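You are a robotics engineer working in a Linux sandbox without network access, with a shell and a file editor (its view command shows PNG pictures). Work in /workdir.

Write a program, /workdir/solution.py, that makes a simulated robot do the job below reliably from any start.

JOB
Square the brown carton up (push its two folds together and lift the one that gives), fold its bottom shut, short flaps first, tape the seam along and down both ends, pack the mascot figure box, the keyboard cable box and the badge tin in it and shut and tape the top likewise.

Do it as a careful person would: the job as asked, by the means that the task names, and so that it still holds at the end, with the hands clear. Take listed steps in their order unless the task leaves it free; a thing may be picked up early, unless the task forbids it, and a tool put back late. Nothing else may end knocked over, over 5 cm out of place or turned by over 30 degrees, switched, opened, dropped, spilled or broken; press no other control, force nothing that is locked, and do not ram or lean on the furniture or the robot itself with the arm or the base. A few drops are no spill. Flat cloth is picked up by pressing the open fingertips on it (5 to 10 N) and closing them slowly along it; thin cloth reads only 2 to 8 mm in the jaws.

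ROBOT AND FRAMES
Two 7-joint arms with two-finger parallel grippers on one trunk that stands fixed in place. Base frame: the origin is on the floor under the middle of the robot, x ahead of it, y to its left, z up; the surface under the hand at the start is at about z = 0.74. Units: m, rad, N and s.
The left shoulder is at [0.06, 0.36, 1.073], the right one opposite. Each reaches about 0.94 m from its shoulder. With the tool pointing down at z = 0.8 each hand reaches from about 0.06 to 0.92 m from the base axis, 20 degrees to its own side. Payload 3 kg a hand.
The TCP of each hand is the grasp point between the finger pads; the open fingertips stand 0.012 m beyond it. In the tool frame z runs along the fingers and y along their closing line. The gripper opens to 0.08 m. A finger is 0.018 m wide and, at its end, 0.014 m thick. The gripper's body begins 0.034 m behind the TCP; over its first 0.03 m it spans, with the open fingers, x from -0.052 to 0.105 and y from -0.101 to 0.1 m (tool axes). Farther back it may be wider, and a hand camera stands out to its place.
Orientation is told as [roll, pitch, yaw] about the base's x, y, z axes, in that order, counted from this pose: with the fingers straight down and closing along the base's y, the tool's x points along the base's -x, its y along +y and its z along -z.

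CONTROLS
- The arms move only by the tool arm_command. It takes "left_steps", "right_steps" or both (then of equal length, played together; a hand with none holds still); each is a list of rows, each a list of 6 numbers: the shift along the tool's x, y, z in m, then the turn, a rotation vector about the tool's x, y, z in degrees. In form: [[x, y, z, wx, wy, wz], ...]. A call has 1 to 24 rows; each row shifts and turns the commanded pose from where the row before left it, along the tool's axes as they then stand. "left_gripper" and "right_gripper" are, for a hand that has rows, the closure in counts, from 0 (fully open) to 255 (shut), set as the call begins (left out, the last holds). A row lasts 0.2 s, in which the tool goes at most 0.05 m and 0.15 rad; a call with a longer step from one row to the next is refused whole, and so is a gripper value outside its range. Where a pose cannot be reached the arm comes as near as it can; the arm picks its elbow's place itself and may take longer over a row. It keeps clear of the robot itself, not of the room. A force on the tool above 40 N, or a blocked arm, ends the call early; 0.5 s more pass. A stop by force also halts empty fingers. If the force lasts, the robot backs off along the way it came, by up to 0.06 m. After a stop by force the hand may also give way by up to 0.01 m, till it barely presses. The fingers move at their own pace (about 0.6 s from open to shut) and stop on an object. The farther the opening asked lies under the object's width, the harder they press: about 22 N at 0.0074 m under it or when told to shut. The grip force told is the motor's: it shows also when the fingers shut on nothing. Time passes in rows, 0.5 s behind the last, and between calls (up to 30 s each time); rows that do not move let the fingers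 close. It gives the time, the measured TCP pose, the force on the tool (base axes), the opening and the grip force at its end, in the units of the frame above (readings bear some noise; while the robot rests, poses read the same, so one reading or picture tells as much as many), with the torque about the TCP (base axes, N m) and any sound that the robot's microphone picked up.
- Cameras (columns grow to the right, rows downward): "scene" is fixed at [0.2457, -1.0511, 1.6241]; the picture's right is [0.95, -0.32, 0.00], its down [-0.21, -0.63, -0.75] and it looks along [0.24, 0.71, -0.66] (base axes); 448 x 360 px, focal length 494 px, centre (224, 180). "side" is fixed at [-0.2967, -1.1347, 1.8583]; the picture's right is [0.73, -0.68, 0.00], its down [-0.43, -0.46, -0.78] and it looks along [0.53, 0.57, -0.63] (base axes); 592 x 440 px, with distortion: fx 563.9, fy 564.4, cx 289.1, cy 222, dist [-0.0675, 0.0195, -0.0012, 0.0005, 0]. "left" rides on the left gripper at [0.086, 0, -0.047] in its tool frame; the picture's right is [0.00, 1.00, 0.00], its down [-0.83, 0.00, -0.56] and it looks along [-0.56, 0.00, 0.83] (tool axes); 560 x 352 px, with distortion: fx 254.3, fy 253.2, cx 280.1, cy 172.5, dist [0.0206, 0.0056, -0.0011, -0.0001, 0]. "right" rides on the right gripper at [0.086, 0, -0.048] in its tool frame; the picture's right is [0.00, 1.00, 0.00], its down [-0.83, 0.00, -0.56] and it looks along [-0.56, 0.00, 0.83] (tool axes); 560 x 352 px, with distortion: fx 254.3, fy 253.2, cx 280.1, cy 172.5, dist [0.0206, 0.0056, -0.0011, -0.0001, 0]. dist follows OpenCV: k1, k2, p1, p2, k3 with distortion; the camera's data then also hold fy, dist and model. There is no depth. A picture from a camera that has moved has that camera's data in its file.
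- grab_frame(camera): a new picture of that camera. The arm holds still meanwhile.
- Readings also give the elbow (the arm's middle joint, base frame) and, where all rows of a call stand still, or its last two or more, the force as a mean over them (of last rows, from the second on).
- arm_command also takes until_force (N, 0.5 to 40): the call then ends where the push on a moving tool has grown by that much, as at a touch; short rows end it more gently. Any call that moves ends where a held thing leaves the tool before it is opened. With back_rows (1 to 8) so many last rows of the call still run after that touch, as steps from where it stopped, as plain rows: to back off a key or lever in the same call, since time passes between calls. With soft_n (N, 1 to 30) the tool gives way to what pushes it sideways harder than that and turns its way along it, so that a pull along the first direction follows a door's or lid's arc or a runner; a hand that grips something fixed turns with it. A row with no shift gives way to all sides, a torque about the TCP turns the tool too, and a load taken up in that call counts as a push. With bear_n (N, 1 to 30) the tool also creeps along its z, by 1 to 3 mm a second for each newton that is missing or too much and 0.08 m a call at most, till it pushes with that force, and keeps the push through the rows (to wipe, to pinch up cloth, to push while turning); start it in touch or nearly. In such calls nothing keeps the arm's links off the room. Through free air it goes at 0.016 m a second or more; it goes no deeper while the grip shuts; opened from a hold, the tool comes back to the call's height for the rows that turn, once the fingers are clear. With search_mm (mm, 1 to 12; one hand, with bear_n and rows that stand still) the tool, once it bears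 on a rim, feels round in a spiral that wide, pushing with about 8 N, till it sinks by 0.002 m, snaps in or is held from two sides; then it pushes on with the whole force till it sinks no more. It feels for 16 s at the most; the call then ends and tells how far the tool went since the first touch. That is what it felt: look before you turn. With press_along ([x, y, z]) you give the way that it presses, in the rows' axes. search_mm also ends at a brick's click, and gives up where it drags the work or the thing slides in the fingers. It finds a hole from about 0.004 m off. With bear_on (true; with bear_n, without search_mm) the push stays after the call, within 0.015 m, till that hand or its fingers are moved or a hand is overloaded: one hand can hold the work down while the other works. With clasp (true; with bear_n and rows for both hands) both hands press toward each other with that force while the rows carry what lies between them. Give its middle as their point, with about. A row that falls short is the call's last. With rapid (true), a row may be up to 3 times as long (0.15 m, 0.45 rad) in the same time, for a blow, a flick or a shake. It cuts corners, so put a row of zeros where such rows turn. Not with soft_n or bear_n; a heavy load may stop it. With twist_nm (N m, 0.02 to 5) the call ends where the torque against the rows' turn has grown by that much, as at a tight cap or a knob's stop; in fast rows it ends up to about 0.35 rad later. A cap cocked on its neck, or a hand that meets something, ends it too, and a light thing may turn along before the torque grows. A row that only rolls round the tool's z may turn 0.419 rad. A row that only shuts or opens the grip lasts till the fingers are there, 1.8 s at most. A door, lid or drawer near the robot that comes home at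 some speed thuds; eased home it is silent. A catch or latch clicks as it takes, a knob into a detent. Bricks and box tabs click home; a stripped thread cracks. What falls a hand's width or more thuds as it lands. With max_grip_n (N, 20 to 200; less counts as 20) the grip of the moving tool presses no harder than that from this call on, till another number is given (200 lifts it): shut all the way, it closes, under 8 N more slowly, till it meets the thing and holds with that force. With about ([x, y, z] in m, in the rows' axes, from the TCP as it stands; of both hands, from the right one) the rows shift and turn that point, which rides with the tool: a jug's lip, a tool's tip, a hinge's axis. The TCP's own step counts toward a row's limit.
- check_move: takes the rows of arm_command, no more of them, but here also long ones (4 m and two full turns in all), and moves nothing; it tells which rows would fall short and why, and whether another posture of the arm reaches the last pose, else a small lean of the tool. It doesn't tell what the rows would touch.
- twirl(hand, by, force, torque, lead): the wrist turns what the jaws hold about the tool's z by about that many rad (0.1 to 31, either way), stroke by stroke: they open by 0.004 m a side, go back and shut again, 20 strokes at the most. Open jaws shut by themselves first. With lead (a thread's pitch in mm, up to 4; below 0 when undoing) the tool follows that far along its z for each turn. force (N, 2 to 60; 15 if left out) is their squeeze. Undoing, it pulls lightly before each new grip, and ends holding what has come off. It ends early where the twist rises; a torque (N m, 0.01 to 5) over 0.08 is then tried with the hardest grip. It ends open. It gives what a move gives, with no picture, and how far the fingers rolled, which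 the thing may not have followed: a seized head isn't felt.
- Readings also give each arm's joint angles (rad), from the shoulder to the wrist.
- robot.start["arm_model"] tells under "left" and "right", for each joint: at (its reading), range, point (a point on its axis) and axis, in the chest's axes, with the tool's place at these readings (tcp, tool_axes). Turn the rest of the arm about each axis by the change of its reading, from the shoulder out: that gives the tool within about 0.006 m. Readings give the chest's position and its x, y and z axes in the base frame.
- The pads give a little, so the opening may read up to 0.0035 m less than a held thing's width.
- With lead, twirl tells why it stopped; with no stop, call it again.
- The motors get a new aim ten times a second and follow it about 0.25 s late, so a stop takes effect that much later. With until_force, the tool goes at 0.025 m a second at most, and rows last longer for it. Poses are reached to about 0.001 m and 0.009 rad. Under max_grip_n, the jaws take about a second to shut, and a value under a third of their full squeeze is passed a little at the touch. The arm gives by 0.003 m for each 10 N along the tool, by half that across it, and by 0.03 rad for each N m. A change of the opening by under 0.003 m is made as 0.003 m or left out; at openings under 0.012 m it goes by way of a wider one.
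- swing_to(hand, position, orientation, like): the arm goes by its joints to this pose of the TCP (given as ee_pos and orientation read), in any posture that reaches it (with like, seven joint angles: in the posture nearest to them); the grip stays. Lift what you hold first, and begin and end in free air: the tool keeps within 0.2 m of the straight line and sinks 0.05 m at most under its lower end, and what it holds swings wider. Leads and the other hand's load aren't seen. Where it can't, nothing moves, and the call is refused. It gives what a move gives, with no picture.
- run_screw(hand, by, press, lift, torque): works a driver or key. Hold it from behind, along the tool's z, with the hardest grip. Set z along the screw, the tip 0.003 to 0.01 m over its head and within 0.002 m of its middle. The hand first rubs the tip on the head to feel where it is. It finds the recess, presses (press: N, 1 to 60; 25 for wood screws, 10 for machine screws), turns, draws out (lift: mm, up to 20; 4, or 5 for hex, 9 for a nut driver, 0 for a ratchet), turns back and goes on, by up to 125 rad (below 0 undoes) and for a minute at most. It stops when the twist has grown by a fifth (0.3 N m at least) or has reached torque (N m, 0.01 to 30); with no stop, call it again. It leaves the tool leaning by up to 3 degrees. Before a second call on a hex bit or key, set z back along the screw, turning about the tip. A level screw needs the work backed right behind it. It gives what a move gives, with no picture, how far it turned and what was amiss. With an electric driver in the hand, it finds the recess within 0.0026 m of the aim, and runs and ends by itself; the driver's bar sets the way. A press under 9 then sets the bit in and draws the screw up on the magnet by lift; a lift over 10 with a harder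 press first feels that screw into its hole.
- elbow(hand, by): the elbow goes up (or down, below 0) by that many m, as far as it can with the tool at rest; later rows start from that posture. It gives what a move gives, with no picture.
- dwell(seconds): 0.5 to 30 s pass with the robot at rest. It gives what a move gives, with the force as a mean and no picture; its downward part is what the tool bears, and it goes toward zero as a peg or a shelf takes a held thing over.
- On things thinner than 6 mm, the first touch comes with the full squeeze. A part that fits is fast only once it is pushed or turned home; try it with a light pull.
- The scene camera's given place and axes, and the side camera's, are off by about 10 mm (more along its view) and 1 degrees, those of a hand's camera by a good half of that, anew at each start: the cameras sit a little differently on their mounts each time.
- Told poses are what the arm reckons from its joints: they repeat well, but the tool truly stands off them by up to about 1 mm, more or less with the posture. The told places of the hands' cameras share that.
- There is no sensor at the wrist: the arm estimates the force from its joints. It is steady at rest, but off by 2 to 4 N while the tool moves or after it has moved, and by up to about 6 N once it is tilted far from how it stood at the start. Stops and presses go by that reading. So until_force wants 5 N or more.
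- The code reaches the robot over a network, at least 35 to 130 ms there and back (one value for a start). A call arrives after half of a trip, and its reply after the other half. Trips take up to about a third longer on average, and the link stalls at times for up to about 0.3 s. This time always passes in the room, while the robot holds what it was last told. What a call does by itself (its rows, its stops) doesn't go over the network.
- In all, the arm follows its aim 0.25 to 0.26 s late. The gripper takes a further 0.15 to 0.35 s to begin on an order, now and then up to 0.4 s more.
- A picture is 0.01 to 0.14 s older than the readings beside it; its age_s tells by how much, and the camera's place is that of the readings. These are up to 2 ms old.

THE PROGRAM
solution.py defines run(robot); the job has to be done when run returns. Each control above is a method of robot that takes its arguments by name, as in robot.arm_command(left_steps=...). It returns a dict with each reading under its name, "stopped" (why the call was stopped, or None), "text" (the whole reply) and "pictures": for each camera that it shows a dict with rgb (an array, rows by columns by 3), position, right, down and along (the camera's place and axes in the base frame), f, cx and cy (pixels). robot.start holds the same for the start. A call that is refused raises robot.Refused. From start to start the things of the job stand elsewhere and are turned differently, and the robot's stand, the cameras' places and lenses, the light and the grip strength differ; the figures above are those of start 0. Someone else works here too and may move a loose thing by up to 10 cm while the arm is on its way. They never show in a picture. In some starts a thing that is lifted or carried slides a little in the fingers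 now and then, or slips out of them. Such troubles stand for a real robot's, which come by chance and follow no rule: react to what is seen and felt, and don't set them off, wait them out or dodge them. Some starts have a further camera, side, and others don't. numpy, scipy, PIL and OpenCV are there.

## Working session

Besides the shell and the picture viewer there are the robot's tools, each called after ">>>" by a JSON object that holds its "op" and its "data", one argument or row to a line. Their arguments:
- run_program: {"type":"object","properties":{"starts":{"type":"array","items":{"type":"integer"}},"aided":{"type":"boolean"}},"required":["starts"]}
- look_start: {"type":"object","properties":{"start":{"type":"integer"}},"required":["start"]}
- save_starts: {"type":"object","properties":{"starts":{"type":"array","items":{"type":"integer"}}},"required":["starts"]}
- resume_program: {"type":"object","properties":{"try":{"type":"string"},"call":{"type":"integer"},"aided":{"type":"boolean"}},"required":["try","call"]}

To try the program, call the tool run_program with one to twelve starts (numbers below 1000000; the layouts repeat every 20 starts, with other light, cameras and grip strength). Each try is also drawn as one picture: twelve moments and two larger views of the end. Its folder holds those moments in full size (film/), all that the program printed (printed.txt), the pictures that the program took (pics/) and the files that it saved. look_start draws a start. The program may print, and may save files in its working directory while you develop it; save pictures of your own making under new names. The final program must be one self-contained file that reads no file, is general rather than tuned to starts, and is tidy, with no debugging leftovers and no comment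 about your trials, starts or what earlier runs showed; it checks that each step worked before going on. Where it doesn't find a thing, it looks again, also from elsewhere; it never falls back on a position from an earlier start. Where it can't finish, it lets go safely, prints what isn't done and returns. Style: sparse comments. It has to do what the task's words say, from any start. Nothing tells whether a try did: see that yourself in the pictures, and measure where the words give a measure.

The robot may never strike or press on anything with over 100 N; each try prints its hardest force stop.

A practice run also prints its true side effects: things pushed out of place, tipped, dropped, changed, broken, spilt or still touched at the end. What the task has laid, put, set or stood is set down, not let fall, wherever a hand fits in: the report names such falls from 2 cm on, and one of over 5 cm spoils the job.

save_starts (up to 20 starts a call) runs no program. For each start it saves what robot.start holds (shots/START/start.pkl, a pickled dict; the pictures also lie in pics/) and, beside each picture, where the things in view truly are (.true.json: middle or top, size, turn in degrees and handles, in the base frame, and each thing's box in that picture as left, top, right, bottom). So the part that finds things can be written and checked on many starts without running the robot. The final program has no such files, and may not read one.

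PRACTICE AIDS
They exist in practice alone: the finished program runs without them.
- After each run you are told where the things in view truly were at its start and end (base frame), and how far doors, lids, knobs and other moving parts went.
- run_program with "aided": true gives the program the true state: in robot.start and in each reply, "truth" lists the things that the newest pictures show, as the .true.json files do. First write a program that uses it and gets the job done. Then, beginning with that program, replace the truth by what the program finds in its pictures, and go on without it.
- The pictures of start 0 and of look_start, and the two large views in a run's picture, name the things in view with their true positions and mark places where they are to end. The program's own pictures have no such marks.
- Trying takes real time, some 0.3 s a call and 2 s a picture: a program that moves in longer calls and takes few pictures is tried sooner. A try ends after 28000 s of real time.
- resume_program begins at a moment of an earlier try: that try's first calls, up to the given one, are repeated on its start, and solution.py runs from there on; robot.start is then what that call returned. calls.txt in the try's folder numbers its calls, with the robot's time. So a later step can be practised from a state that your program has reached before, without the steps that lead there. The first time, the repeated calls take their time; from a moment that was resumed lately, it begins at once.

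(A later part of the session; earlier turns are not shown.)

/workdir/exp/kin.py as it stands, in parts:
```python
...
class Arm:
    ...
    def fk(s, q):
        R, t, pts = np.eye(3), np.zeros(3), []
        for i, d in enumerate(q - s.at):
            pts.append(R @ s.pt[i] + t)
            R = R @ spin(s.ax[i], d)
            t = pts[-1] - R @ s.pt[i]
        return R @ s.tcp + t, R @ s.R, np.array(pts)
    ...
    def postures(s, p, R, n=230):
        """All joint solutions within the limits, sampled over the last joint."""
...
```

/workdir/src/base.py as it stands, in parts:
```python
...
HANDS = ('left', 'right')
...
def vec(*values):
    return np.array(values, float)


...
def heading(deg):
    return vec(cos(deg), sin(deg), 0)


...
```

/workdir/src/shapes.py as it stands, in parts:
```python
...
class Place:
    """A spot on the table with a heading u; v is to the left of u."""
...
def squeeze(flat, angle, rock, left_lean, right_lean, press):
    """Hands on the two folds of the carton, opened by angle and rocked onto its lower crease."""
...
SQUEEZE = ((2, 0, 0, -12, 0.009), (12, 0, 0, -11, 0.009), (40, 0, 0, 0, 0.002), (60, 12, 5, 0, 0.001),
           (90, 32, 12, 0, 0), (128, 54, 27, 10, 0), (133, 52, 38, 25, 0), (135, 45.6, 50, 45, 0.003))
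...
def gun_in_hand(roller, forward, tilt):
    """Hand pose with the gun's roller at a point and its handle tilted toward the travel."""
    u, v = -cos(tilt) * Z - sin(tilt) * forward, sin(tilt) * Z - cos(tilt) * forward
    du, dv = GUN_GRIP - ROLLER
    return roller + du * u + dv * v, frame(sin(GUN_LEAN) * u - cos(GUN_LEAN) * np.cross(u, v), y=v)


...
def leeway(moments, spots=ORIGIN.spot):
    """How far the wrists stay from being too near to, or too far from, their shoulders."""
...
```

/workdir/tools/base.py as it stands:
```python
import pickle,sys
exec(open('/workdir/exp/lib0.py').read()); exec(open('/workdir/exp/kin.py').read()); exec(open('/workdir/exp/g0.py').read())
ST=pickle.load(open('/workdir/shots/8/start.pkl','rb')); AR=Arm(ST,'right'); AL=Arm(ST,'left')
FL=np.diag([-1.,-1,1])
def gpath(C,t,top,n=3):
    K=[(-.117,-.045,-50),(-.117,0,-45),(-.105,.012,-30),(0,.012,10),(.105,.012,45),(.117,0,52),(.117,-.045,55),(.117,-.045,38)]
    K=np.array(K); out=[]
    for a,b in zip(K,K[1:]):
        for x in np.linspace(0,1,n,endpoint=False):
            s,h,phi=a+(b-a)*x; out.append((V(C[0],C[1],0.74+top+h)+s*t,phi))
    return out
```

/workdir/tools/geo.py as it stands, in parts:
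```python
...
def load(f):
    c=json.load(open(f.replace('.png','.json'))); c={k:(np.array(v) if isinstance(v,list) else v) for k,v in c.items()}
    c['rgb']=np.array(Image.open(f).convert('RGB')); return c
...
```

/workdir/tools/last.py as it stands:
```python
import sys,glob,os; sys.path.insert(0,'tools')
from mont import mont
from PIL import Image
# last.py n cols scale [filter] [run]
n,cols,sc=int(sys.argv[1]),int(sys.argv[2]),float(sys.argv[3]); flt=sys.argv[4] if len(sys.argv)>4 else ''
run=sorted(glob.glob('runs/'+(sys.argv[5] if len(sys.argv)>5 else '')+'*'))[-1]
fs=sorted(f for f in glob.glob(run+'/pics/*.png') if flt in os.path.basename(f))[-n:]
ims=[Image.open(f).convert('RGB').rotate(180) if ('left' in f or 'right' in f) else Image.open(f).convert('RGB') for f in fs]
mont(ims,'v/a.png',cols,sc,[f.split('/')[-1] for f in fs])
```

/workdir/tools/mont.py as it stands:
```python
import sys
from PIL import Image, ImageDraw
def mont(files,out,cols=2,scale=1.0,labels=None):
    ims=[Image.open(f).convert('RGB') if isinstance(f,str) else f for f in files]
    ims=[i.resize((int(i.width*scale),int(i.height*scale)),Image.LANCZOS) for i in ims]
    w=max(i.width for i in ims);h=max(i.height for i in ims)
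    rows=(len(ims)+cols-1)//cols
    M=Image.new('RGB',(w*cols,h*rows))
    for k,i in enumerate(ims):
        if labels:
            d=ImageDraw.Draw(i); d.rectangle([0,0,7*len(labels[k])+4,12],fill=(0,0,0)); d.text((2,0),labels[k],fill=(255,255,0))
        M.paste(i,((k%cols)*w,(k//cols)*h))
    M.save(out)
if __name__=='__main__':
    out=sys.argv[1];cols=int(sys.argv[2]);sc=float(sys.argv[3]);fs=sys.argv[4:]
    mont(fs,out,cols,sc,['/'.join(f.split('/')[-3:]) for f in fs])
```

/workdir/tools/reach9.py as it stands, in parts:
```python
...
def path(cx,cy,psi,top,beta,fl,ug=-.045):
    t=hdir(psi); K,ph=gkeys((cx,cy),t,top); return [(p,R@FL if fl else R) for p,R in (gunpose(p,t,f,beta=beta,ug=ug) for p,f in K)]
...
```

>>> {"op": "run_program", "data": {
  "starts": [15,1,18],
  "aided": true
}}

```text
start 15: the program ran to its end; ended at 79 s after 54 calls; force stops 0; side effects: prize carton is still touched; prize carton right is still touched; prize carton left is still touched; picture: runs/055_start15/film.png
truly, at the start (base frame, m): brown carton middle [0.398, -0.161, 0.742], turned -6.0 degrees; mascot figure box middle [0.406, 0.229, 0.767], turned 11.0 degrees; brown carton inside top [0.393, -0.206, 0.818], turned -6.0 degrees; keyboard cable box middle [0.419, 0.135, 0.762], turned 7.0 degrees; badge tin middle [0.431, 0.04, 0.761], turned 7.0 degrees; red tape gun middle [0.43, -0.49, 0.769], turned -1.0 degrees; field recorder middle [0.78, 0.185, 0.77], turned -90.0 degrees; blue lead middle [0.634, 0.295, 0.743]; brown carton back bottom flap middle [0.538, -0.266, 0.751], turned to 0.0 degrees (shut 90.0, open 0.0); purple lead middle [0.555, 0.295, 0.743]; headphone amp middle [0.78, 0.315, 0.777], turned -90.0 degrees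; prize board middle [0.419, 0.135, 0.743], turned 7.0 degrees; brown carton front bottom flap middle [0.389, -0.25, 0.742], turned to 0.0 degrees (shut 90.0, open 0.0); carton leaflet middle [0.776, -0.274, 0.873], turned -106.0 degrees; brown carton back wall middle [0.547, -0.178, 0.751], turned to 178.0 degrees (shut 90.0, open 0.0); brown carton left bottom flap middle [0.359, -0.243, 0.748], turned to 0.0 degrees (shut 90.0, open 0.0)
truly, at the end (base frame, m): brown carton middle [0.358, -0.185, 0.818], turned -75.0 degrees; mascot figure box middle [0.407, 0.229, 0.767], turned 12.0 degrees; brown carton inside top [0.33, -0.251, 0.87], turned -75.0 degrees; keyboard cable box middle [0.42, 0.135, 0.762], turned 8.0 degrees; badge tin middle [0.432, 0.041, 0.761], turned 8.0 degrees; brown carton left wall middle [0.341, -0.119, 0.972], turned to 135.0 degrees (shut 90.0, open 0.0); brown carton right wall middle [0.378, -0.26, 0.817], turned to 135.0 degrees (shut 90.0, open 0.0); brown carton left top flap middle [0.423, -0.098, 0.972], turned to 0.2 degrees (shut 90.0, open 0.0); brown carton back wall middle [0.361, -0.194, 0.971], turned to 45.0 degrees (shut 90.0, open 0.0); brown carton left bottom flap middle [0.259, -0.141, 0.972], turned to 0.0 degrees (shut 90.0, open 0.0); brown carton right top flap middle [0.46, -0.238, 0.817], turned to 0.0 degrees (shut 90.0, open 0.0); brown carton right bottom flap middle [0.296, -0.281, 0.817], turned to 0.0 degrees (shut 90.0, open 0.0); brown carton back top flap middle [0.447, -0.171, 0.971], turned to 0.0 degrees (shut 90.0, open 0.0); brown carton back bottom flap middle [0.275, -0.217, 0.971], turned to 0.3 degrees (shut 90.0, open 0.0); brown carton front top flap middle [0.444, -0.162, 0.818], turned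 to 0.1 degrees (shut 90.0, open 0.0); brown carton front bottom flap middle [0.273, -0.208, 0.819], turned to 0.1 degrees (shut 90.0, open 0.0)
truly, parts that move: brown carton back bottom flap turns from 90 (shut) to 0 (open) degrees: 0 at the start, 0 to 0.5 on the way, 0.3 at the end; brown carton front bottom flap turns from 90 (shut) to 0 (open) degrees: 0 at the start, 0 to 0.1 on the way, 0.1 at the end; brown carton back wall turns from 90 (shut) to 0 (open) degrees: 178 at the start, 45 to 178 on the way, 45 at the end; brown carton left bottom flap turns from 90 (shut) to 0 (open) degrees: 0 at the start, 0 to 0 on the way, 0 at the end; brown carton back top flap turns from 90 (shut) to 0 (open) degrees: 0 at the start, 0 to 0 on the way, 0 at the end; brown carton front top flap turns from 90 (shut) to 0 (open) degrees: 0 at the start, 0 to 0.1 on the way, 0.1 at the end; brown carton left top flap turns from 90 (shut) to 0 (open) degrees: 0 at the start, 0 to 0.4 on the way, 0.2 at the end; brown carton right bottom flap turns from 90 (shut) to 0 (open) degrees: -0 at the start, -0.1 to 0.1 on the way, 0 at the end
TROUBLE left hand out of reach, approached as far as the arm can

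start 1: the program ran to its end; ended at 140 s after 85 calls; force stops 0; side effects: prize carton back bottom is still touched; prize carton front bottom is still touched; prize tape gun is still touched; picture: runs/055_start1/film.png
truly, at the start (base frame, m): brown carton middle [0.544, -0.041, 0.742], turned -106.0 degrees; mascot figure box middle [0.609, 0.194, 0.767], turned 95.0 degrees; brown carton inside top [0.501, -0.029, 0.818], turned -106.0 degrees; keyboard cable box middle [0.704, 0.196, 0.762], turned 91.0 degrees; badge tin middle [0.799, 0.198, 0.761], turned 91.0 degrees; brown carton back wall middle [0.503, -0.185, 0.751], turned to 178.0 degrees (shut 90.0, open 0.0); brown carton right wall middle [0.494, -0.214, 0.744], turned to 2.0 degrees (shut 90.0, open 0.0); brown carton back top flap middle [0.588, -0.21, 0.751], turned to 0.0 degrees (shut 90.0, open 0.0); brown carton back bottom flap middle [0.417, -0.161, 0.751], turned to 0.0 degrees (shut 90.0, open 0.0); brown carton right top flap middle [0.576, -0.238, 0.744], turned to -0.0 degrees (shut 90.0, open 0.0); brown carton right bottom flap middle [0.413, -0.191, 0.744], turned to -0.0 degrees (shut 90.0, open 0.0); brown carton left wall middle [0.552, -0.012, 0.748], turned to 2.0 degrees (shut 90.0, open 0.0); brown carton front top flap middle [0.629, -0.066, 0.742], turned to 0.0 degrees (shut 90.0, open 0.0); brown carton front bottom flap middle [0.458, -0.017, 0.742], turned to 0.0 degrees (shut 90.0, open 0.0); brown carton left top flap middle [0.634, -0.036, 0.748], turned to 0.0 degrees (shut 90.0, open 0.0); brown carton left bottom flap middle [0.47, 0.011, 0.748], turned to 0.0 degrees (shut 90.0, open 0.0)
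truly, at the end (base frame, m): brown carton middle [0.447, -0.134, 0.866], turned -87.0 degrees; mascot figure box middle [0.609, 0.194, 0.767], turned 95.0 degrees; keyboard cable box middle [0.704, 0.196, 0.762], turned 91.0 degrees; badge tin middle [0.799, 0.198, 0.761], turned 91.0 degrees; brown carton left bottom flap middle [0.521, -0.062, 0.913], turned to 90.0 degrees (shut 90.0, open 0.0); brown carton front bottom flap middle [0.485, -0.133, 0.917], turned to 90.3 degrees (shut 90.0, open 0.0); brown carton back bottom flap middle [0.562, -0.129, 0.917], turned to 90.3 degrees (shut 90.0, open 0.0); red tape gun middle [0.57, -0.459, 1.159], turned 21.0 degrees; brown carton left wall middle [0.519, -0.024, 0.866], turned to 89.9 degrees (shut 90.0, open 0.0); brown carton right bottom flap middle [0.527, -0.199, 0.913], turned to 90.0 degrees (shut 90.0, open 0.0); brown carton back wall middle [0.601, -0.127, 0.866], turned to 90.1 degrees (shut 90.0, open 0.0); brown carton right wall middle [0.529, -0.237, 0.866], turned to 89.9 degrees (shut 90.0, open 0.0); brown carton left top flap middle [0.519, -0.024, 0.781], turned to 0.0 degrees (shut 90.0, open 0.0); brown carton front top flap middle [0.448, -0.134, 0.778], turned to 1.8 degrees (shut 90.0, open 0.0); brown carton back top flap middle [0.6, -0.127, 0.778], turned to 1.3 degrees (shut 90.0, open 0.0); brown carton right top flap middle [0.529, -0.238, 0.782], turned to -0.0 degrees (shut 90.0, open 0.0)
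truly, parts that move: brown carton back wall turns from 90 (shut) to 0 (open) degrees: 178 at the start, 45 to 178 on the way, 90.1 at the end; brown carton right wall turns from 90 (shut) to 0 (open) degrees: 2 at the start, 2 to 135 on the way, 89.9 at the end; brown carton back top flap turns from 90 (shut) to 0 (open) degrees: 0 at the start, 0 to 1.7 on the way, 1.3 at the end; brown carton back bottom flap turns from 90 (shut) to 0 (open) degrees: 0 at the start, 0 to 90.3 on the way, 90.3 at the end; brown carton right top flap turns from 90 (shut) to 0 (open) degrees: -0 at the start, -0 to -0 on the way, -0 at the end; brown carton right bottom flap turns from 90 (shut) to 0 (open) degrees: -0 at the start, -0 to 122.6 on the way, 90 at the end; brown carton left wall turns from 90 (shut) to 0 (open) degrees: 2 at the start, 2 to 135 on the way, 89.9 at the end; brown carton front top flap turns from 90 (shut) to 0 (open) degrees: 0 at the start, 0 to 1.9 on the way, 1.8 at the end
TROUBLE right hand out of reach, approached as far as the arm can

start 18: the program ran to its end; ended at 148 s after 93 calls; force stops 0; side effects: prize carton back bottom is still touched; prize carton front bottom is still touched; prize tape gun is still touched; picture: runs/055_start18/film.png
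truly, at the start (base frame, m): brown carton middle [0.466, -0.07, 0.742], turned -83.0 degrees; mascot figure box middle [0.488, 0.126, 0.767], turned -170.0 degrees; brown carton inside top [0.421, -0.076, 0.818], turned -83.0 degrees; keyboard cable box middle [0.478, 0.221, 0.762], turned -174.0 degrees; badge tin middle [0.468, 0.315, 0.761], turned -174.0 degrees; purple lead middle [0.655, 0.395, 0.743]; prize board middle [0.478, 0.221, 0.743], turned -174.0 degrees; brown carton back wall middle [0.484, -0.219, 0.751], turned to 178.0 degrees (shut 90.0, open 0.0); brown carton back top flap middle [0.572, -0.208, 0.751], turned to 0.0 degrees (shut 90.0, open 0.0); blue lead middle [0.734, 0.395, 0.743]; brown carton right wall middle [0.488, -0.249, 0.744], turned to 2.0 degrees (shut 90.0, open 0.0); brown carton right top flap middle [0.572, -0.239, 0.744], turned to -0.0 degrees (shut 90.0, open 0.0); brown carton back bottom flap middle [0.396, -0.23, 0.751], turned to 0.0 degrees (shut 90.0, open 0.0); brown carton left wall middle [0.462, -0.041, 0.748], turned to 2.0 degrees (shut 90.0, open 0.0); brown carton front top flap middle [0.554, -0.059, 0.742], turned to 0.0 degrees (shut 90.0, open 0.0); brown carton right bottom flap middle [0.404, -0.26, 0.744], turned to -0.0 degrees (shut 90.0, open 0.0)
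truly, at the end (base frame, m): brown carton middle [0.503, -0.125, 0.866], turned -87.0 degrees; mascot figure box middle [0.488, 0.126, 0.767], turned -170.0 degrees; brown carton inside top [0.579, -0.122, 0.911], turned -87.0 degrees; keyboard cable box middle [0.478, 0.221, 0.762], turned -174.0 degrees; badge tin middle [0.468, 0.315, 0.761], turned -174.0 degrees; brown carton left bottom flap middle [0.576, -0.053, 0.913], turned to 90.0 degrees (shut 90.0, open 0.0); brown carton front bottom flap middle [0.541, -0.123, 0.917], turned to 90.3 degrees (shut 90.0, open 0.0); brown carton back bottom flap middle [0.618, -0.12, 0.917], turned to 90.3 degrees (shut 90.0, open 0.0); red tape gun middle [0.599, -0.467, 1.172], turned 13.0 degrees; brown carton left wall middle [0.575, -0.015, 0.866], turned to 89.9 degrees (shut 90.0, open 0.0); brown carton right bottom flap middle [0.582, -0.19, 0.913], turned to 90.0 degrees (shut 90.0, open 0.0); brown carton back wall middle [0.656, -0.118, 0.866], turned to 90.1 degrees (shut 90.0, open 0.0); brown carton right wall middle [0.584, -0.228, 0.866], turned to 89.9 degrees (shut 90.0, open 0.0); brown carton left top flap middle [0.575, -0.015, 0.781], turned to 0.0 degrees (shut 90.0, open 0.0); brown carton front top flap middle [0.503, -0.125, 0.778], turned to 0.6 degrees (shut 90.0, open 0.0); brown carton back top flap middle [0.655, -0.118, 0.778], turned to 1.6 degrees (shut 90.0, open 0.0)
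truly, parts that move: brown carton back wall turns from 90 (shut) to 0 (open) degrees: 178 at the start, 45 to 178 on the way, 90.1 at the end; brown carton back top flap turns from 90 (shut) to 0 (open) degrees: 0 at the start, 0 to 1.7 on the way, 1.6 at the end; brown carton right wall turns from 90 (shut) to 0 (open) degrees: 2 at the start, 2 to 135 on the way, 89.9 at the end; brown carton right top flap turns from 90 (shut) to 0 (open) degrees: -0 at the start, -0 to -0 on the way, -0 at the end; brown carton back bottom flap turns from 90 (shut) to 0 (open) degrees: 0 at the start, 0 to 90.3 on the way, 90.3 at the end; brown carton left wall turns from 90 (shut) to 0 (open) degrees: 2 at the start, 2 to 135 on the way, 89.9 at the end; brown carton front top flap turns from 90 (shut) to 0 (open) degrees: 0 at the start, 0 to 1.7 on the way, 0.6 at the end; brown carton right bottom flap turns from 90 (shut) to 0 (open) degrees: -0 at the start, -0 to 122 on the way, 90 at the end
TROUBLE right hand out of reach, approached as far as the arm can
```

```bash
cd /workdir; grep -h " way " runs/055*/notes.txt | sed 's/ | .* q\[/ q[/' | cut -c1-300; for s in 1 18; do tail -3 runs/055_start$s/notes.txt | sed 's/ | .* q\[/ q[/'; tail -9 runs/055_start$s/calls.txt | tr '\n' ';'; done; tail -3 runs/055_start15/notes.txt | sed 's/ | .* q\[/ q[/'; python3 tools/last.py 2 2 1 "" 055_start1
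```

```text
21 way [] q[ 0.3  0.6  0.2  2.  -0.2  0.5 -1.2] [ 0.1  0.3  0.   2.6 -0.5  0.4 -0.6]
46 way [] q[ 0.5  0.5  0.4  2.4 -0.6  0.4  0.1] [ 0.3  0.3 -0.5  2.8 -0.9  0.1 -1.1]
29 way [] q[ 0.5  0.4  0.2  2.5 -0.3  0.3 -0.2] [ 0.1  0.4 -0.1  2.4 -0.6  0.3 -1.2]
79 gun 0.022 q[ 0.1  0.5  0.7  1.9 -0.3  0.7 -0.6] [-0.4  0.6  0.2  2.1 -0.3  0.8 -0.1]
82 swung  q[ 0.1  0.5  0.7  1.9 -0.3  0.7 -0.6] [ 0.1 -0.6 -0.4  2.6  2.7  0.8  0.3]
83 TROUBLE right hand out of reach, approached as far as the arm can q[ 0.1  0.5  0.7  1.9 -0.3  0.7 -0.6] [ 0.1 -0.6 -0.4  2.7  2.9  0.9  0.2]
77 123.8 s arm_command;78 126.0 s arm_command;79 127.6 s arm_command;80 130.4 s arm_command;81 131.8 s arm_command;82 138.1 s swing_to;83 139.3 s arm_command;84 139.4 s grab_frame;85 139.5 s grab_frame;87 gun 0.022 q[-1.7 -0.7  2.3  1.7  0.9  0.9 -1.3] [-0.5  0.4  0.3  2.4 -0.4  0.6  0. ]
90 swung  q[-1.7 -0.7  2.3  1.7  0.9  0.9 -1.3] [ 0.1 -0.6 -0.4  2.6  2.7  0.8  0.3]
91 TROUBLE right hand out of reach, approached as far as the arm can q[-1.7 -0.7  2.3  1.7  0.9  0.9 -1.3] [ 0.2 -0.5 -0.4  2.6  2.9  0.9  0.2]
85 133.0 s arm_command;86 135.1 s arm_command;87 136.7 s arm_command;88 138.6 s arm_command;89 140.0 s arm_command;90 146.4 s swing_to;91 148.1 s arm_command;92 148.1 s grab_frame;93 148.2 s grab_frame;49 pressed [-2.4  8.7  0.5] [  2.3 -10.    1. ] q[ 0.5  0.5  0.4  2.4 -0.6  0.4  0.1] [ 0.4  0.4 -0.6  2.7 -0.9 -0.  -1. ]
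50 lifted [-0.   0.4  0. ] [ 0.3 -1.8  0.9] q[ 0.5  0.5  0.4  2.4 -0.6  0.3  0.1] [ 0.1 -0.1 -0.1  2.9 -0.   0.3 -1.8]
52 TROUBLE left hand out of reach, approached as far as the arm can q[ 0.   0.5  0.9  2.6 -0.  -0.6 -0.6] [ 0.4 -0.1 -0.5  2.8  0.9  1.  -2.6]
```

```bash
cd /workdir; cat > tools/env.py <<'E'
import sys,pickle,json,glob; sys.path.insert(0,'tools')
exec(open('src/base.py').read()+open('src/shapes.py').read()+open('src/steps.py').read()); Rot=Rotation
exec(open('exp/kin.py').read()); np.set_printoptions(precision=2,suppress=True,linewidth=170)
ST=pickle.load(open('shots/15/start.pkl','rb')); ARM={h:Arm(ST,h) for h in HANDS}
E
cat > /tmp/t.py <<'E'
exec(open('tools/env.py').read())
a=ARM['right']
for pose in (gun_in_hand(vec(.55,-.44,1.05),Y,-10),gun_in_hand(vec(.509,-.30,.989),heading(70),-10),gun_in_hand(vec(.52,-.40,1.03),heading(65),-10)):
    q=a.postures(*pose,n=40); q=q[(np.abs(q[:,4])>1.6)&(q[:,1]<0)]; print(pose[0]); 
    for x in q[:12]: print(x, a.fk(x)[2][3])
a=ARM['left']; pose=squeeze(Place(.37,-.23,-75),*SQUEEZE[-1])['left']; q=a.postures(*pose,n=30); print()
for x in q[q[:,1]>0][:14]: print(x,a.fk(x)[2][3])
E
python3 /tmp/t.py
```

```text
[ 0.55 -0.51  1.23]
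[ 0.72 -0.91 -1.    2.55  2.83  0.61 -0.27] [-0.06 -0.56  1.3 ]
[ 0.62 -0.81 -0.92  2.56  2.8   0.65 -0.12] [-0.06 -0.53  1.33]
[ 0.49 -0.71 -0.8   2.58  2.77  0.69  0.02] [-0.06 -0.49  1.35]
[ 0.32 -0.62 -0.65  2.59  2.75  0.74  0.17] [-0.05 -0.45  1.37]
[ 0.09 -0.55 -0.43  2.61  2.74  0.8   0.32] [-0.04 -0.4   1.38]
[-0.21 -0.51 -0.15  2.62  2.74  0.85  0.46] [-0.02 -0.36  1.39]
[-0.54 -0.51  0.16  2.64  2.74  0.91  0.61] [-0.01 -0.31  1.39]
[-0.84 -0.57  0.45  2.65  2.76  0.97  0.76] [ 0.02 -0.26  1.38]
[-1.09 -0.66  0.68  2.66  2.79  1.03  0.9 ] [ 0.04 -0.21  1.36]
[-1.27 -0.78  0.85  2.68  2.82  1.09  1.05] [ 0.07 -0.17  1.34]
[-1.41 -0.92  0.97  2.69  2.86  1.14  1.2 ] [ 0.09 -0.13  1.3 ]
[ 0.49 -0.36  1.17]
[ 1.   -1.02 -0.88  3.01 -2.77  1.45 -0.86] [-0.02 -0.6   1.28]
[ 0.85 -0.89 -0.69  3.   -2.67  1.38 -0.71] [-0.04 -0.55  1.32]
[ 0.64 -0.78 -0.46  2.98 -2.59  1.28 -0.57] [-0.05 -0.49  1.35]
[ 0.38 -0.71 -0.18  2.96 -2.52  1.18 -0.42] [-0.07 -0.43  1.37]
[ 0.07 -0.7   0.14  2.94 -2.46  1.06 -0.27] [-0.08 -0.36  1.37]
[-0.21 -0.74  0.42  2.91 -2.43  0.93 -0.12] [-0.09 -0.29  1.36]
[-0.44 -0.83  0.65  2.89 -2.42  0.81  0.02] [-0.09 -0.23  1.33]
[-0.61 -0.94  0.82  2.86 -2.42  0.7   0.17] [-0.09 -0.18  1.3 ]
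[-0.74 -1.05  0.94  2.84 -2.45  0.61  0.32] [-0.08 -0.14  1.27]
[-0.83 -1.16  1.03  2.82 -2.48  0.52  0.46] [-0.07 -0.11  1.24]
[-0.89 -1.26  1.09  2.8  -2.53  0.45  0.61] [-0.06 -0.09  1.21]
[-0.95 -1.35  1.15  2.77 -2.59  0.4   0.76] [-0.06 -0.07  1.18]
[ 0.49 -0.46  1.21]
[ 0.7  -1.06 -0.84  2.91 -2.82  1.16 -0.86] [-0.09 -0.57  1.28]
[ 0.56 -0.94 -0.69  2.89 -2.77  1.11 -0.71] [-0.1  -0.52  1.31]
[ 0.39 -0.84 -0.51  2.88 -2.73  1.04 -0.57] [-0.1  -0.47  1.34]
[ 0.18 -0.77 -0.31  2.86 -2.71  0.98 -0.42] [-0.1  -0.41  1.35]
[-0.05 -0.74 -0.08  2.85 -2.69  0.91 -0.27] [-0.09 -0.36  1.36]
[-0.28 -0.74  0.15  2.83 -2.68  0.84 -0.12] [-0.08 -0.31  1.36]
[-0.49 -0.77  0.36  2.82 -2.69  0.78  0.02] [-0.07 -0.26  1.35]
[-0.67 -0.83  0.54  2.8  -2.7   0.72  0.17] [-0.06 -0.21  1.34]
[-0.81 -0.9   0.68  2.78 -2.72  0.66  0.32] [-0.04 -0.17  1.32]
[-0.93 -0.98  0.79  2.77 -2.75  0.61  0.46] [-0.03 -0.14  1.3 ]
[-1.03 -1.06  0.89  2.76 -2.79  0.57  0.61] [-0.01 -0.11  1.27]
[-1.1  -1.15  0.97  2.74 -2.84  0.54  0.76] [-0.   -0.09  1.25]

[ 0.11  0.37  0.89  2.28  2.8   0.2  -3.25] [0.22 0.28 1.35]
[ 0.29  0.3   0.73  2.3   2.69  0.24 -3.06] [0.19 0.26 1.36]
[ 0.62  0.24  0.42  2.33  2.58  0.29 -2.86] [0.16 0.25 1.36]
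[ 1.21  0.21 -0.16  2.36  2.49  0.36 -2.66] [0.12 0.23 1.36]
[ 1.83  0.28 -0.77  2.39  2.42  0.46 -2.46] [0.08 0.2  1.36]
[ 2.19  0.44 -1.11  2.43  2.37  0.58 -2.27] [0.02 0.18 1.34]
[ 2.37  0.67 -1.28  2.46  2.36  0.74 -2.07] [-0.04  0.15  1.31]
[ 2.47  0.94 -1.37  2.5   2.39  0.92 -1.87] [-0.1   0.13  1.25]
[ 2.54  1.23 -1.41  2.53  2.45  1.1  -1.67] [-0.14  0.12  1.17]
[ 2.6   1.52 -1.42  2.56  2.55  1.27 -1.48] [-0.17  0.13  1.08]
[-0.63  1.49  1.33  2.44 -2.36  0.65  0.89] [0.36 0.48 1.08]
[-0.57  1.27  1.3   2.41 -2.39  0.51  1.09] [0.36 0.46 1.14]
[-0.5   1.1   1.27  2.37 -2.45  0.4   1.29] [0.35 0.43 1.19]
[-0.44  0.97  1.23  2.34 -2.54  0.32  1.48] [0.34 0.41 1.23]
```

```bash
cd /workdir; cat > /tmp/t.py <<'E'
exec(open('tools/env.py').read())
a=ARM['right']
for pose in (gun_in_hand(vec(.52,-.28,1.10),heading(70),-10),gun_in_hand(vec(.50,-.26,1.12),heading(75),0)):
    q=a.postures(*pose,n=20); q=q[(np.abs(q[:,4])>1.6)&(q[:,1]<0)]; print(pose[0]); 
    for x in q[:7]: print(x, a.fk(x)[2][3])
a=ARM['left']
for k in (-2,-1):
  pose=squeeze(Place(.37,-.23,-75),*SQUEEZE[k])['left']; q=a.postures(*pose,n=40); print()
  for x in q[(q[:,1]>0)&(np.abs(q[:,4])<2.2)&(np.abs(q[:,0])<1.9)][:14]: print(x,a.fk(x)[2][3])
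E
python3 /tmp/t.py
```

```text
[ 0.5  -0.34  1.28]
[ 1.24 -1.25 -0.82  2.85 -2.63  1.46 -1.24] [ 0.03 -0.65  1.23]
[ 0.87 -0.96 -0.53  2.8  -2.46  1.22 -0.94] [-0.05 -0.55  1.31]
[ 0.32 -0.8  -0.09  2.75 -2.35  0.93 -0.63] [-0.1  -0.42  1.35]
[-0.24 -0.84  0.36  2.7  -2.35  0.66 -0.33] [-0.11 -0.29  1.34]
[-0.59 -0.98  0.62  2.64 -2.42  0.45 -0.03] [-0.1  -0.19  1.3 ]
[-0.8  -1.11  0.77  2.6  -2.55  0.32  0.27] [-0.08 -0.14  1.27]
[-0.93 -1.22  0.87  2.56 -2.71  0.24  0.57] [-0.06 -0.1   1.23]
[ 0.49 -0.29  1.31]
[ 1.43 -1.34 -0.82  2.81 -2.64  1.46 -1.54] [ 0.08 -0.66  1.2 ]
[ 1.08 -1.05 -0.59  2.77 -2.46  1.22 -1.24] [-0.01 -0.59  1.29]
[ 0.57 -0.85 -0.21  2.71 -2.36  0.93 -0.94] [-0.09 -0.47  1.34]
[ 0.02 -0.84  0.21  2.66 -2.35  0.66 -0.63] [-0.12 -0.35  1.34]
[-0.36 -0.93  0.49  2.61 -2.42  0.46 -0.33] [-0.12 -0.25  1.32]
[-0.6  -1.04  0.66  2.56 -2.55  0.32 -0.03] [-0.11 -0.18  1.29]
[-0.74 -1.15  0.77  2.52 -2.71  0.24  0.27] [-0.09 -0.14  1.26]

[-0.07  0.73  1.34  2.37  1.23 -0.5  -1.74] [0.29 0.3  1.3 ]
[-0.04  0.62  1.27  2.4   1.14 -0.42 -1.59] [0.27 0.29 1.32]
[-0.01  0.55  1.22  2.43  1.03 -0.37 -1.45] [0.25 0.29 1.33]
[ 0.01  0.51  1.18  2.47  0.9  -0.33 -1.3 ] [0.24 0.28 1.33]
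[ 0.02  0.47  1.13  2.49  0.76 -0.31 -1.15] [0.23 0.28 1.34]
[ 0.04  0.44  1.09  2.52  0.62 -0.3  -1.01] [0.23 0.28 1.34]
[ 0.06  0.42  1.03  2.54  0.46 -0.29 -0.86] [0.22 0.28 1.35]
[ 0.09  0.39  0.97  2.55  0.31 -0.29 -0.71] [0.22 0.28 1.35]
[ 0.12  0.37  0.9   2.56  0.15 -0.28 -0.57] [0.21 0.28 1.35]
[ 0.17  0.35  0.83  2.56 -0.01 -0.28 -0.42] [0.21 0.27 1.35]
[ 0.22  0.34  0.74  2.56 -0.17 -0.28 -0.27] [0.21 0.27 1.35]
[ 0.28  0.32  0.64  2.55 -0.33 -0.29 -0.12] [0.2  0.27 1.35]
[ 0.36  0.31  0.54  2.54 -0.48 -0.29  0.02] [0.2  0.26 1.35]
[ 0.45  0.3   0.42  2.52 -0.64 -0.3   0.17] [0.2  0.26 1.35]
```

```bash
cd /workdir; cat > /tmp/t.py <<'E'
exec(open('tools/env.py').read())
a=ARM['left']
for L in (50,44):
 for yaw in (-70,-80,-90,-105):
  o=[]
  for x,y in ((.37,-.10),(.37,-.15),(.37,-.23),(.42,-.10),(.42,-.23),(.47,-.1),(.47,-.23),(.55,-.1)):
    pose=squeeze(Place(x,y,yaw),135,45.6,L,45,.003)['left']; a.lo[5]=-1.5; q=a.postures(*pose,n=80)
    q=q[(q[:,1]>0)&(np.abs(q[:,4])<1.0)&(np.abs(q[:,0])<1.5)]
    o.append(f"{leeway([{'left':pose}])[0]+.24:.2f}:{q[:,5].max() if len(q) else 9:5.2f}")
  print(L,yaw,*o)
E
python3 /tmp/t.py
```

```text
50 -70 0.24:-0.78 0.28:-0.78 0.34:-0.72 0.27:-0.64 0.37:-0.63 0.31:-0.52 0.40:-0.53 0.37:-0.33
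50 -80 0.25:-0.50 0.29:-0.55 0.35:-0.55 0.29:-0.37 0.38:-0.44 0.33:-0.25 0.41:-0.32 0.40: 0.01
50 -90 0.28:-0.21 0.31:-0.27 0.37:-0.31 0.32:-0.04 0.40:-0.19 0.37: 0.13 0.44: 0.00 0.44: 0.38
50 -105 0.34: 0.35 0.37: 0.30 0.42: 0.20 0.39: 0.51 0.45: 0.35 0.43: 0.62 0.45: 0.50 0.43: 0.84
44 -70 0.24:-0.63 0.28:-0.62 0.34:-0.55 0.27:-0.51 0.37:-0.48 0.31:-0.40 0.40:-0.39 0.38:-0.24
44 -80 0.26:-0.40 0.29:-0.43 0.35:-0.42 0.29:-0.29 0.38:-0.32 0.33:-0.17 0.42:-0.22 0.40: 0.10
44 -90 0.28:-0.14 0.32:-0.20 0.37:-0.22 0.33: 0.04 0.41:-0.06 0.37: 0.20 0.44: 0.08 0.44: 0.40
44 -105 0.34: 0.37 0.37: 0.34 0.42: 0.27 0.39: 0.53 0.46: 0.41 0.43: 0.63 0.44: 0.54 0.43: 0.83
```

```bash
cd /workdir; for s in 18 1; do sed -e 's/ | .* q\[/ q[/' -e 's/  */ /g' runs/055_start$s/notes.txt | tail -n +6 | head -19 | cut -c1-130; done
```

```text
29 way [] q[ 0.5 0.4 0.2 2.5 -0.3 0.3 -0.2] [ 0.1 0.4 -0.1 2.4 -0.6 0.3 -1.2]
30 beside [ 0.3 -0.7 0.7] [ 0.2 -0.1 0.2] q[ 0.5 0.5 0.2 2.4 -0.4 0.3 -0.2] [ 0.2 0.5 -0.1 2.4 -0.7 0.3 -1.2]
32 pressed [-3.1 8.8 0.7] [ 2.8 -10.3 0.3] q[ 0.5 0.5 0.2 2.4 -0.4 0.3 -0.2] [ 0.2 0.5 -0.1 2.4 -0.7 0.3 -1.2]
33 lifted [-0.3 0.7 0.2] [-0. -1.5 1. ] q[ 0.5 0.5 0.2 2.4 -0.4 0.3 -0.2] [-0.1 0.2 0.2 2.5 -0.1 0.4 -1.7]
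35 diamond [-1.1 2.1 0.9] [ 2.2 -4.1 1.2] q[-0.5 0.8 1.2 2.7 0.1 -0.5 -1. ] [-0.2 0.2 0.4 2.4 0.9 1. -2.4]
36 stood [2.4 1.8 0.1] [ 0.3 -3.3 0.4] q[-0.5 1.4 1.1 1.7 0.3 1.3 -0.5] [-0.3 0.7 0.2 2.1 0.8 1.7 -1.2]
41 box (0.458,-0.120,41) q[-1.6 0.4 2.4 2.3 -0.1 1.1 0.6] [-0.3 -0.8 0.4 2.6 0.5 1.4 -0.5]
44 pinch 0.003 q[-1.3 -0.2 2.1 2.2 0.2 0.9 -1.7] [-0.4 -0.8 0.3 2.6 0.3 1.4 -0.6]
52 box (0.579,-0.120,92) q[-0.8 -0.3 1.3 2. 0.5 1.3 -0. ] [-0.4 -0.4 0.5 2.3 0.4 1.3 -0.4]
55 shorts [ 0.3 -1.5 3.3] [0.8 0.1 2.9] q[-1.7 -0.7 2.2 1.9 1. 0.9 0. ] [-0.4 0.3 0.6 2.3 0.1 0.6 0.1]
61 box (0.579,-0.123,92) q[-0.8 -0.2 1.4 2. 0.4 1.2 0. ] [-0.4 -0.4 0.5 2.3 0.3 1.3 -0.4]
64 far pinched 0.003 [0.2 0.2 0.1] q[-2. -0.7 2.3 1.8 2. 1.4 0.9] [-0.4 0.3 0.8 2.2 -0.3 0.7 0.6]
65 far 36 q[-1.9 -0.6 2.2 2.1 2.2 1.3 0.2] [-0.4 0.3 0.8 2.2 -0.3 0.7 0.6]
69 near pinched 0.003 q[-1.8 -0.7 2.2 2.2 2.4 1.4 -0.5] [-0.5 0.1 0.4 2.4 1.3 1.3 0.6]
70 both 66 q[-1.8 -0.7 2.2 2.2 2.5 1.4 -0.5] [-0.5 0.6 0.4 2. 1. 1.6 1.8]
77 box (0.578,-0.121,93) q[-0.9 -0.3 1.4 2. 0.5 1.3 -0. ] [-0.4 -0.4 0.5 2.3 0.3 1.3 -0.4]
82 held [ 0.8 -1.6 6.2] q[-1.7 -0.7 2.3 1.7 0.9 0.9 -1.3] [-0.4 -0.4 0.5 2.3 0.3 1.3 -0.4]
87 gun 0.022 q[-1.7 -0.7 2.3 1.7 0.9 0.9 -1.3] [-0.5 0.4 0.3 2.4 -0.4 0.6 0. ]
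90 swung q[-1.7 -0.7 2.3 1.7 0.9 0.9 -1.3] [ 0.1 -0.6 -0.4 2.6 2.7 0.8 0.3]
24 pressed [ 4.8 12. 0.3] [-3.8 -9.9 0.3] q[ 0.3 0.7 0.2 2. -0.3 0.5 -1.1] [ 0.1 0.4 0. 2.5 -0.6 0.4 -0.6]
25 lifted [ 0.5 1.7 -0.5] [-1. -1.4 0.7] q[ 0.3 0.7 0.2 2. -0.3 0.5 -1.2] [-0.1 0.1 0.3 2.6 -0.1 0.4 -1. ]
27 diamond [1.3 2.6 0.7] [-0.9 -2.8 2.5] q[-0.4 0.7 0.9 2.1 0.7 0.6 -2. ] [-0.2 0.1 0.5 2.5 1.5 0.6 -2.4]
28 stood [1.6 3. 0. ] [-0.1 -2.1 0.4] q[-0.1 1.2 0.7 1.4 0.7 1.6 -0.7] [-0.3 0.8 0.3 1.9 0.8 1.8 -1.1]
33 box (0.520,-0.116,41) q[-0.2 -0.3 0.8 2.2 0.4 1.2 0.1] [-0.3 -0.6 0.4 2.4 0.4 1.3 -0.4]
36 pinch 0.003 q[-0. 0.3 0.8 2. -0.3 0.9 -1.4] [-0.4 -0.6 0.3 2.4 0.3 1.3 -0.6]
44 box (0.524,-0.130,92) q[ 0.1 -0.2 0.6 2.1 0.3 1.2 0.2] [-0.3 -0.6 0.4 2.4 0.4 1.3 -0.4]
47 shorts [ 0.2 -2. 3.9] [0.5 1.5 2. ] q[ 0.1 0.4 0.6 2.2 -0.1 0.6 0.7] [-0.3 0.1 0.5 2.5 0.3 0.6 -0.1]
53 box (0.523,-0.131,93) q[ 0.1 -0.2 0.6 2.1 0.3 1.2 0.2] [-0.3 -0.6 0.4 2.4 0.4 1.3 -0.4]
56 far pinched 0.003 [-0.7 1. 0. ] q[-0.1 0.5 0.7 2. 1.6 0.8 0.7] [-0.4 0.1 0.9 2.4 -0.1 0.7 0.5]
57 far 36 q[-0.1 0.4 0.7 2.2 2. 0.7 -0.2] [-0.4 0.1 0.9 2.4 -0.1 0.7 0.5]
61 near pinched 0.003 q[-0.1 0.4 0.6 2.3 2.3 0.9 -0.9] [-0.5 -0. 0.4 2.6 1.3 1.4 0.6]
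62 both 66 q[-0.1 0.4 0.6 2.3 2.3 0.9 -0.9] [-0.5 0.4 0.4 2.2 1. 1.6 1.7]
69 box (0.523,-0.131,93) q[-0.1 -0.2 0.8 2.1 0.3 1.2 0.2] [-0.2 -0.6 0.4 2.4 0.3 1.3 -0.4]
74 held [ 0.3 -1.5 5.9] q[ 0.1 0.5 0.7 1.9 -0.3 0.7 -0.6] [-0.2 -0.6 0.4 2.4 0.3 1.3 -0.4]
79 gun 0.022 q[ 0.1 0.5 0.7 1.9 -0.3 0.7 -0.6] [-0.4 0.6 0.2 2.1 -0.3 0.8 -0.1]
82 swung q[ 0.1 0.5 0.7 1.9 -0.3 0.7 -0.6] [ 0.1 -0.6 -0.4 2.6 2.7 0.8 0.3]
83 TROUBLE right hand out of reach, approached as far as the arm can q[ 0.1 0.5 0.7 1.9 -0.3 0.7 -0.6] [ 0.1 -0.6 -0.4 2.7 2.9 0.9
```

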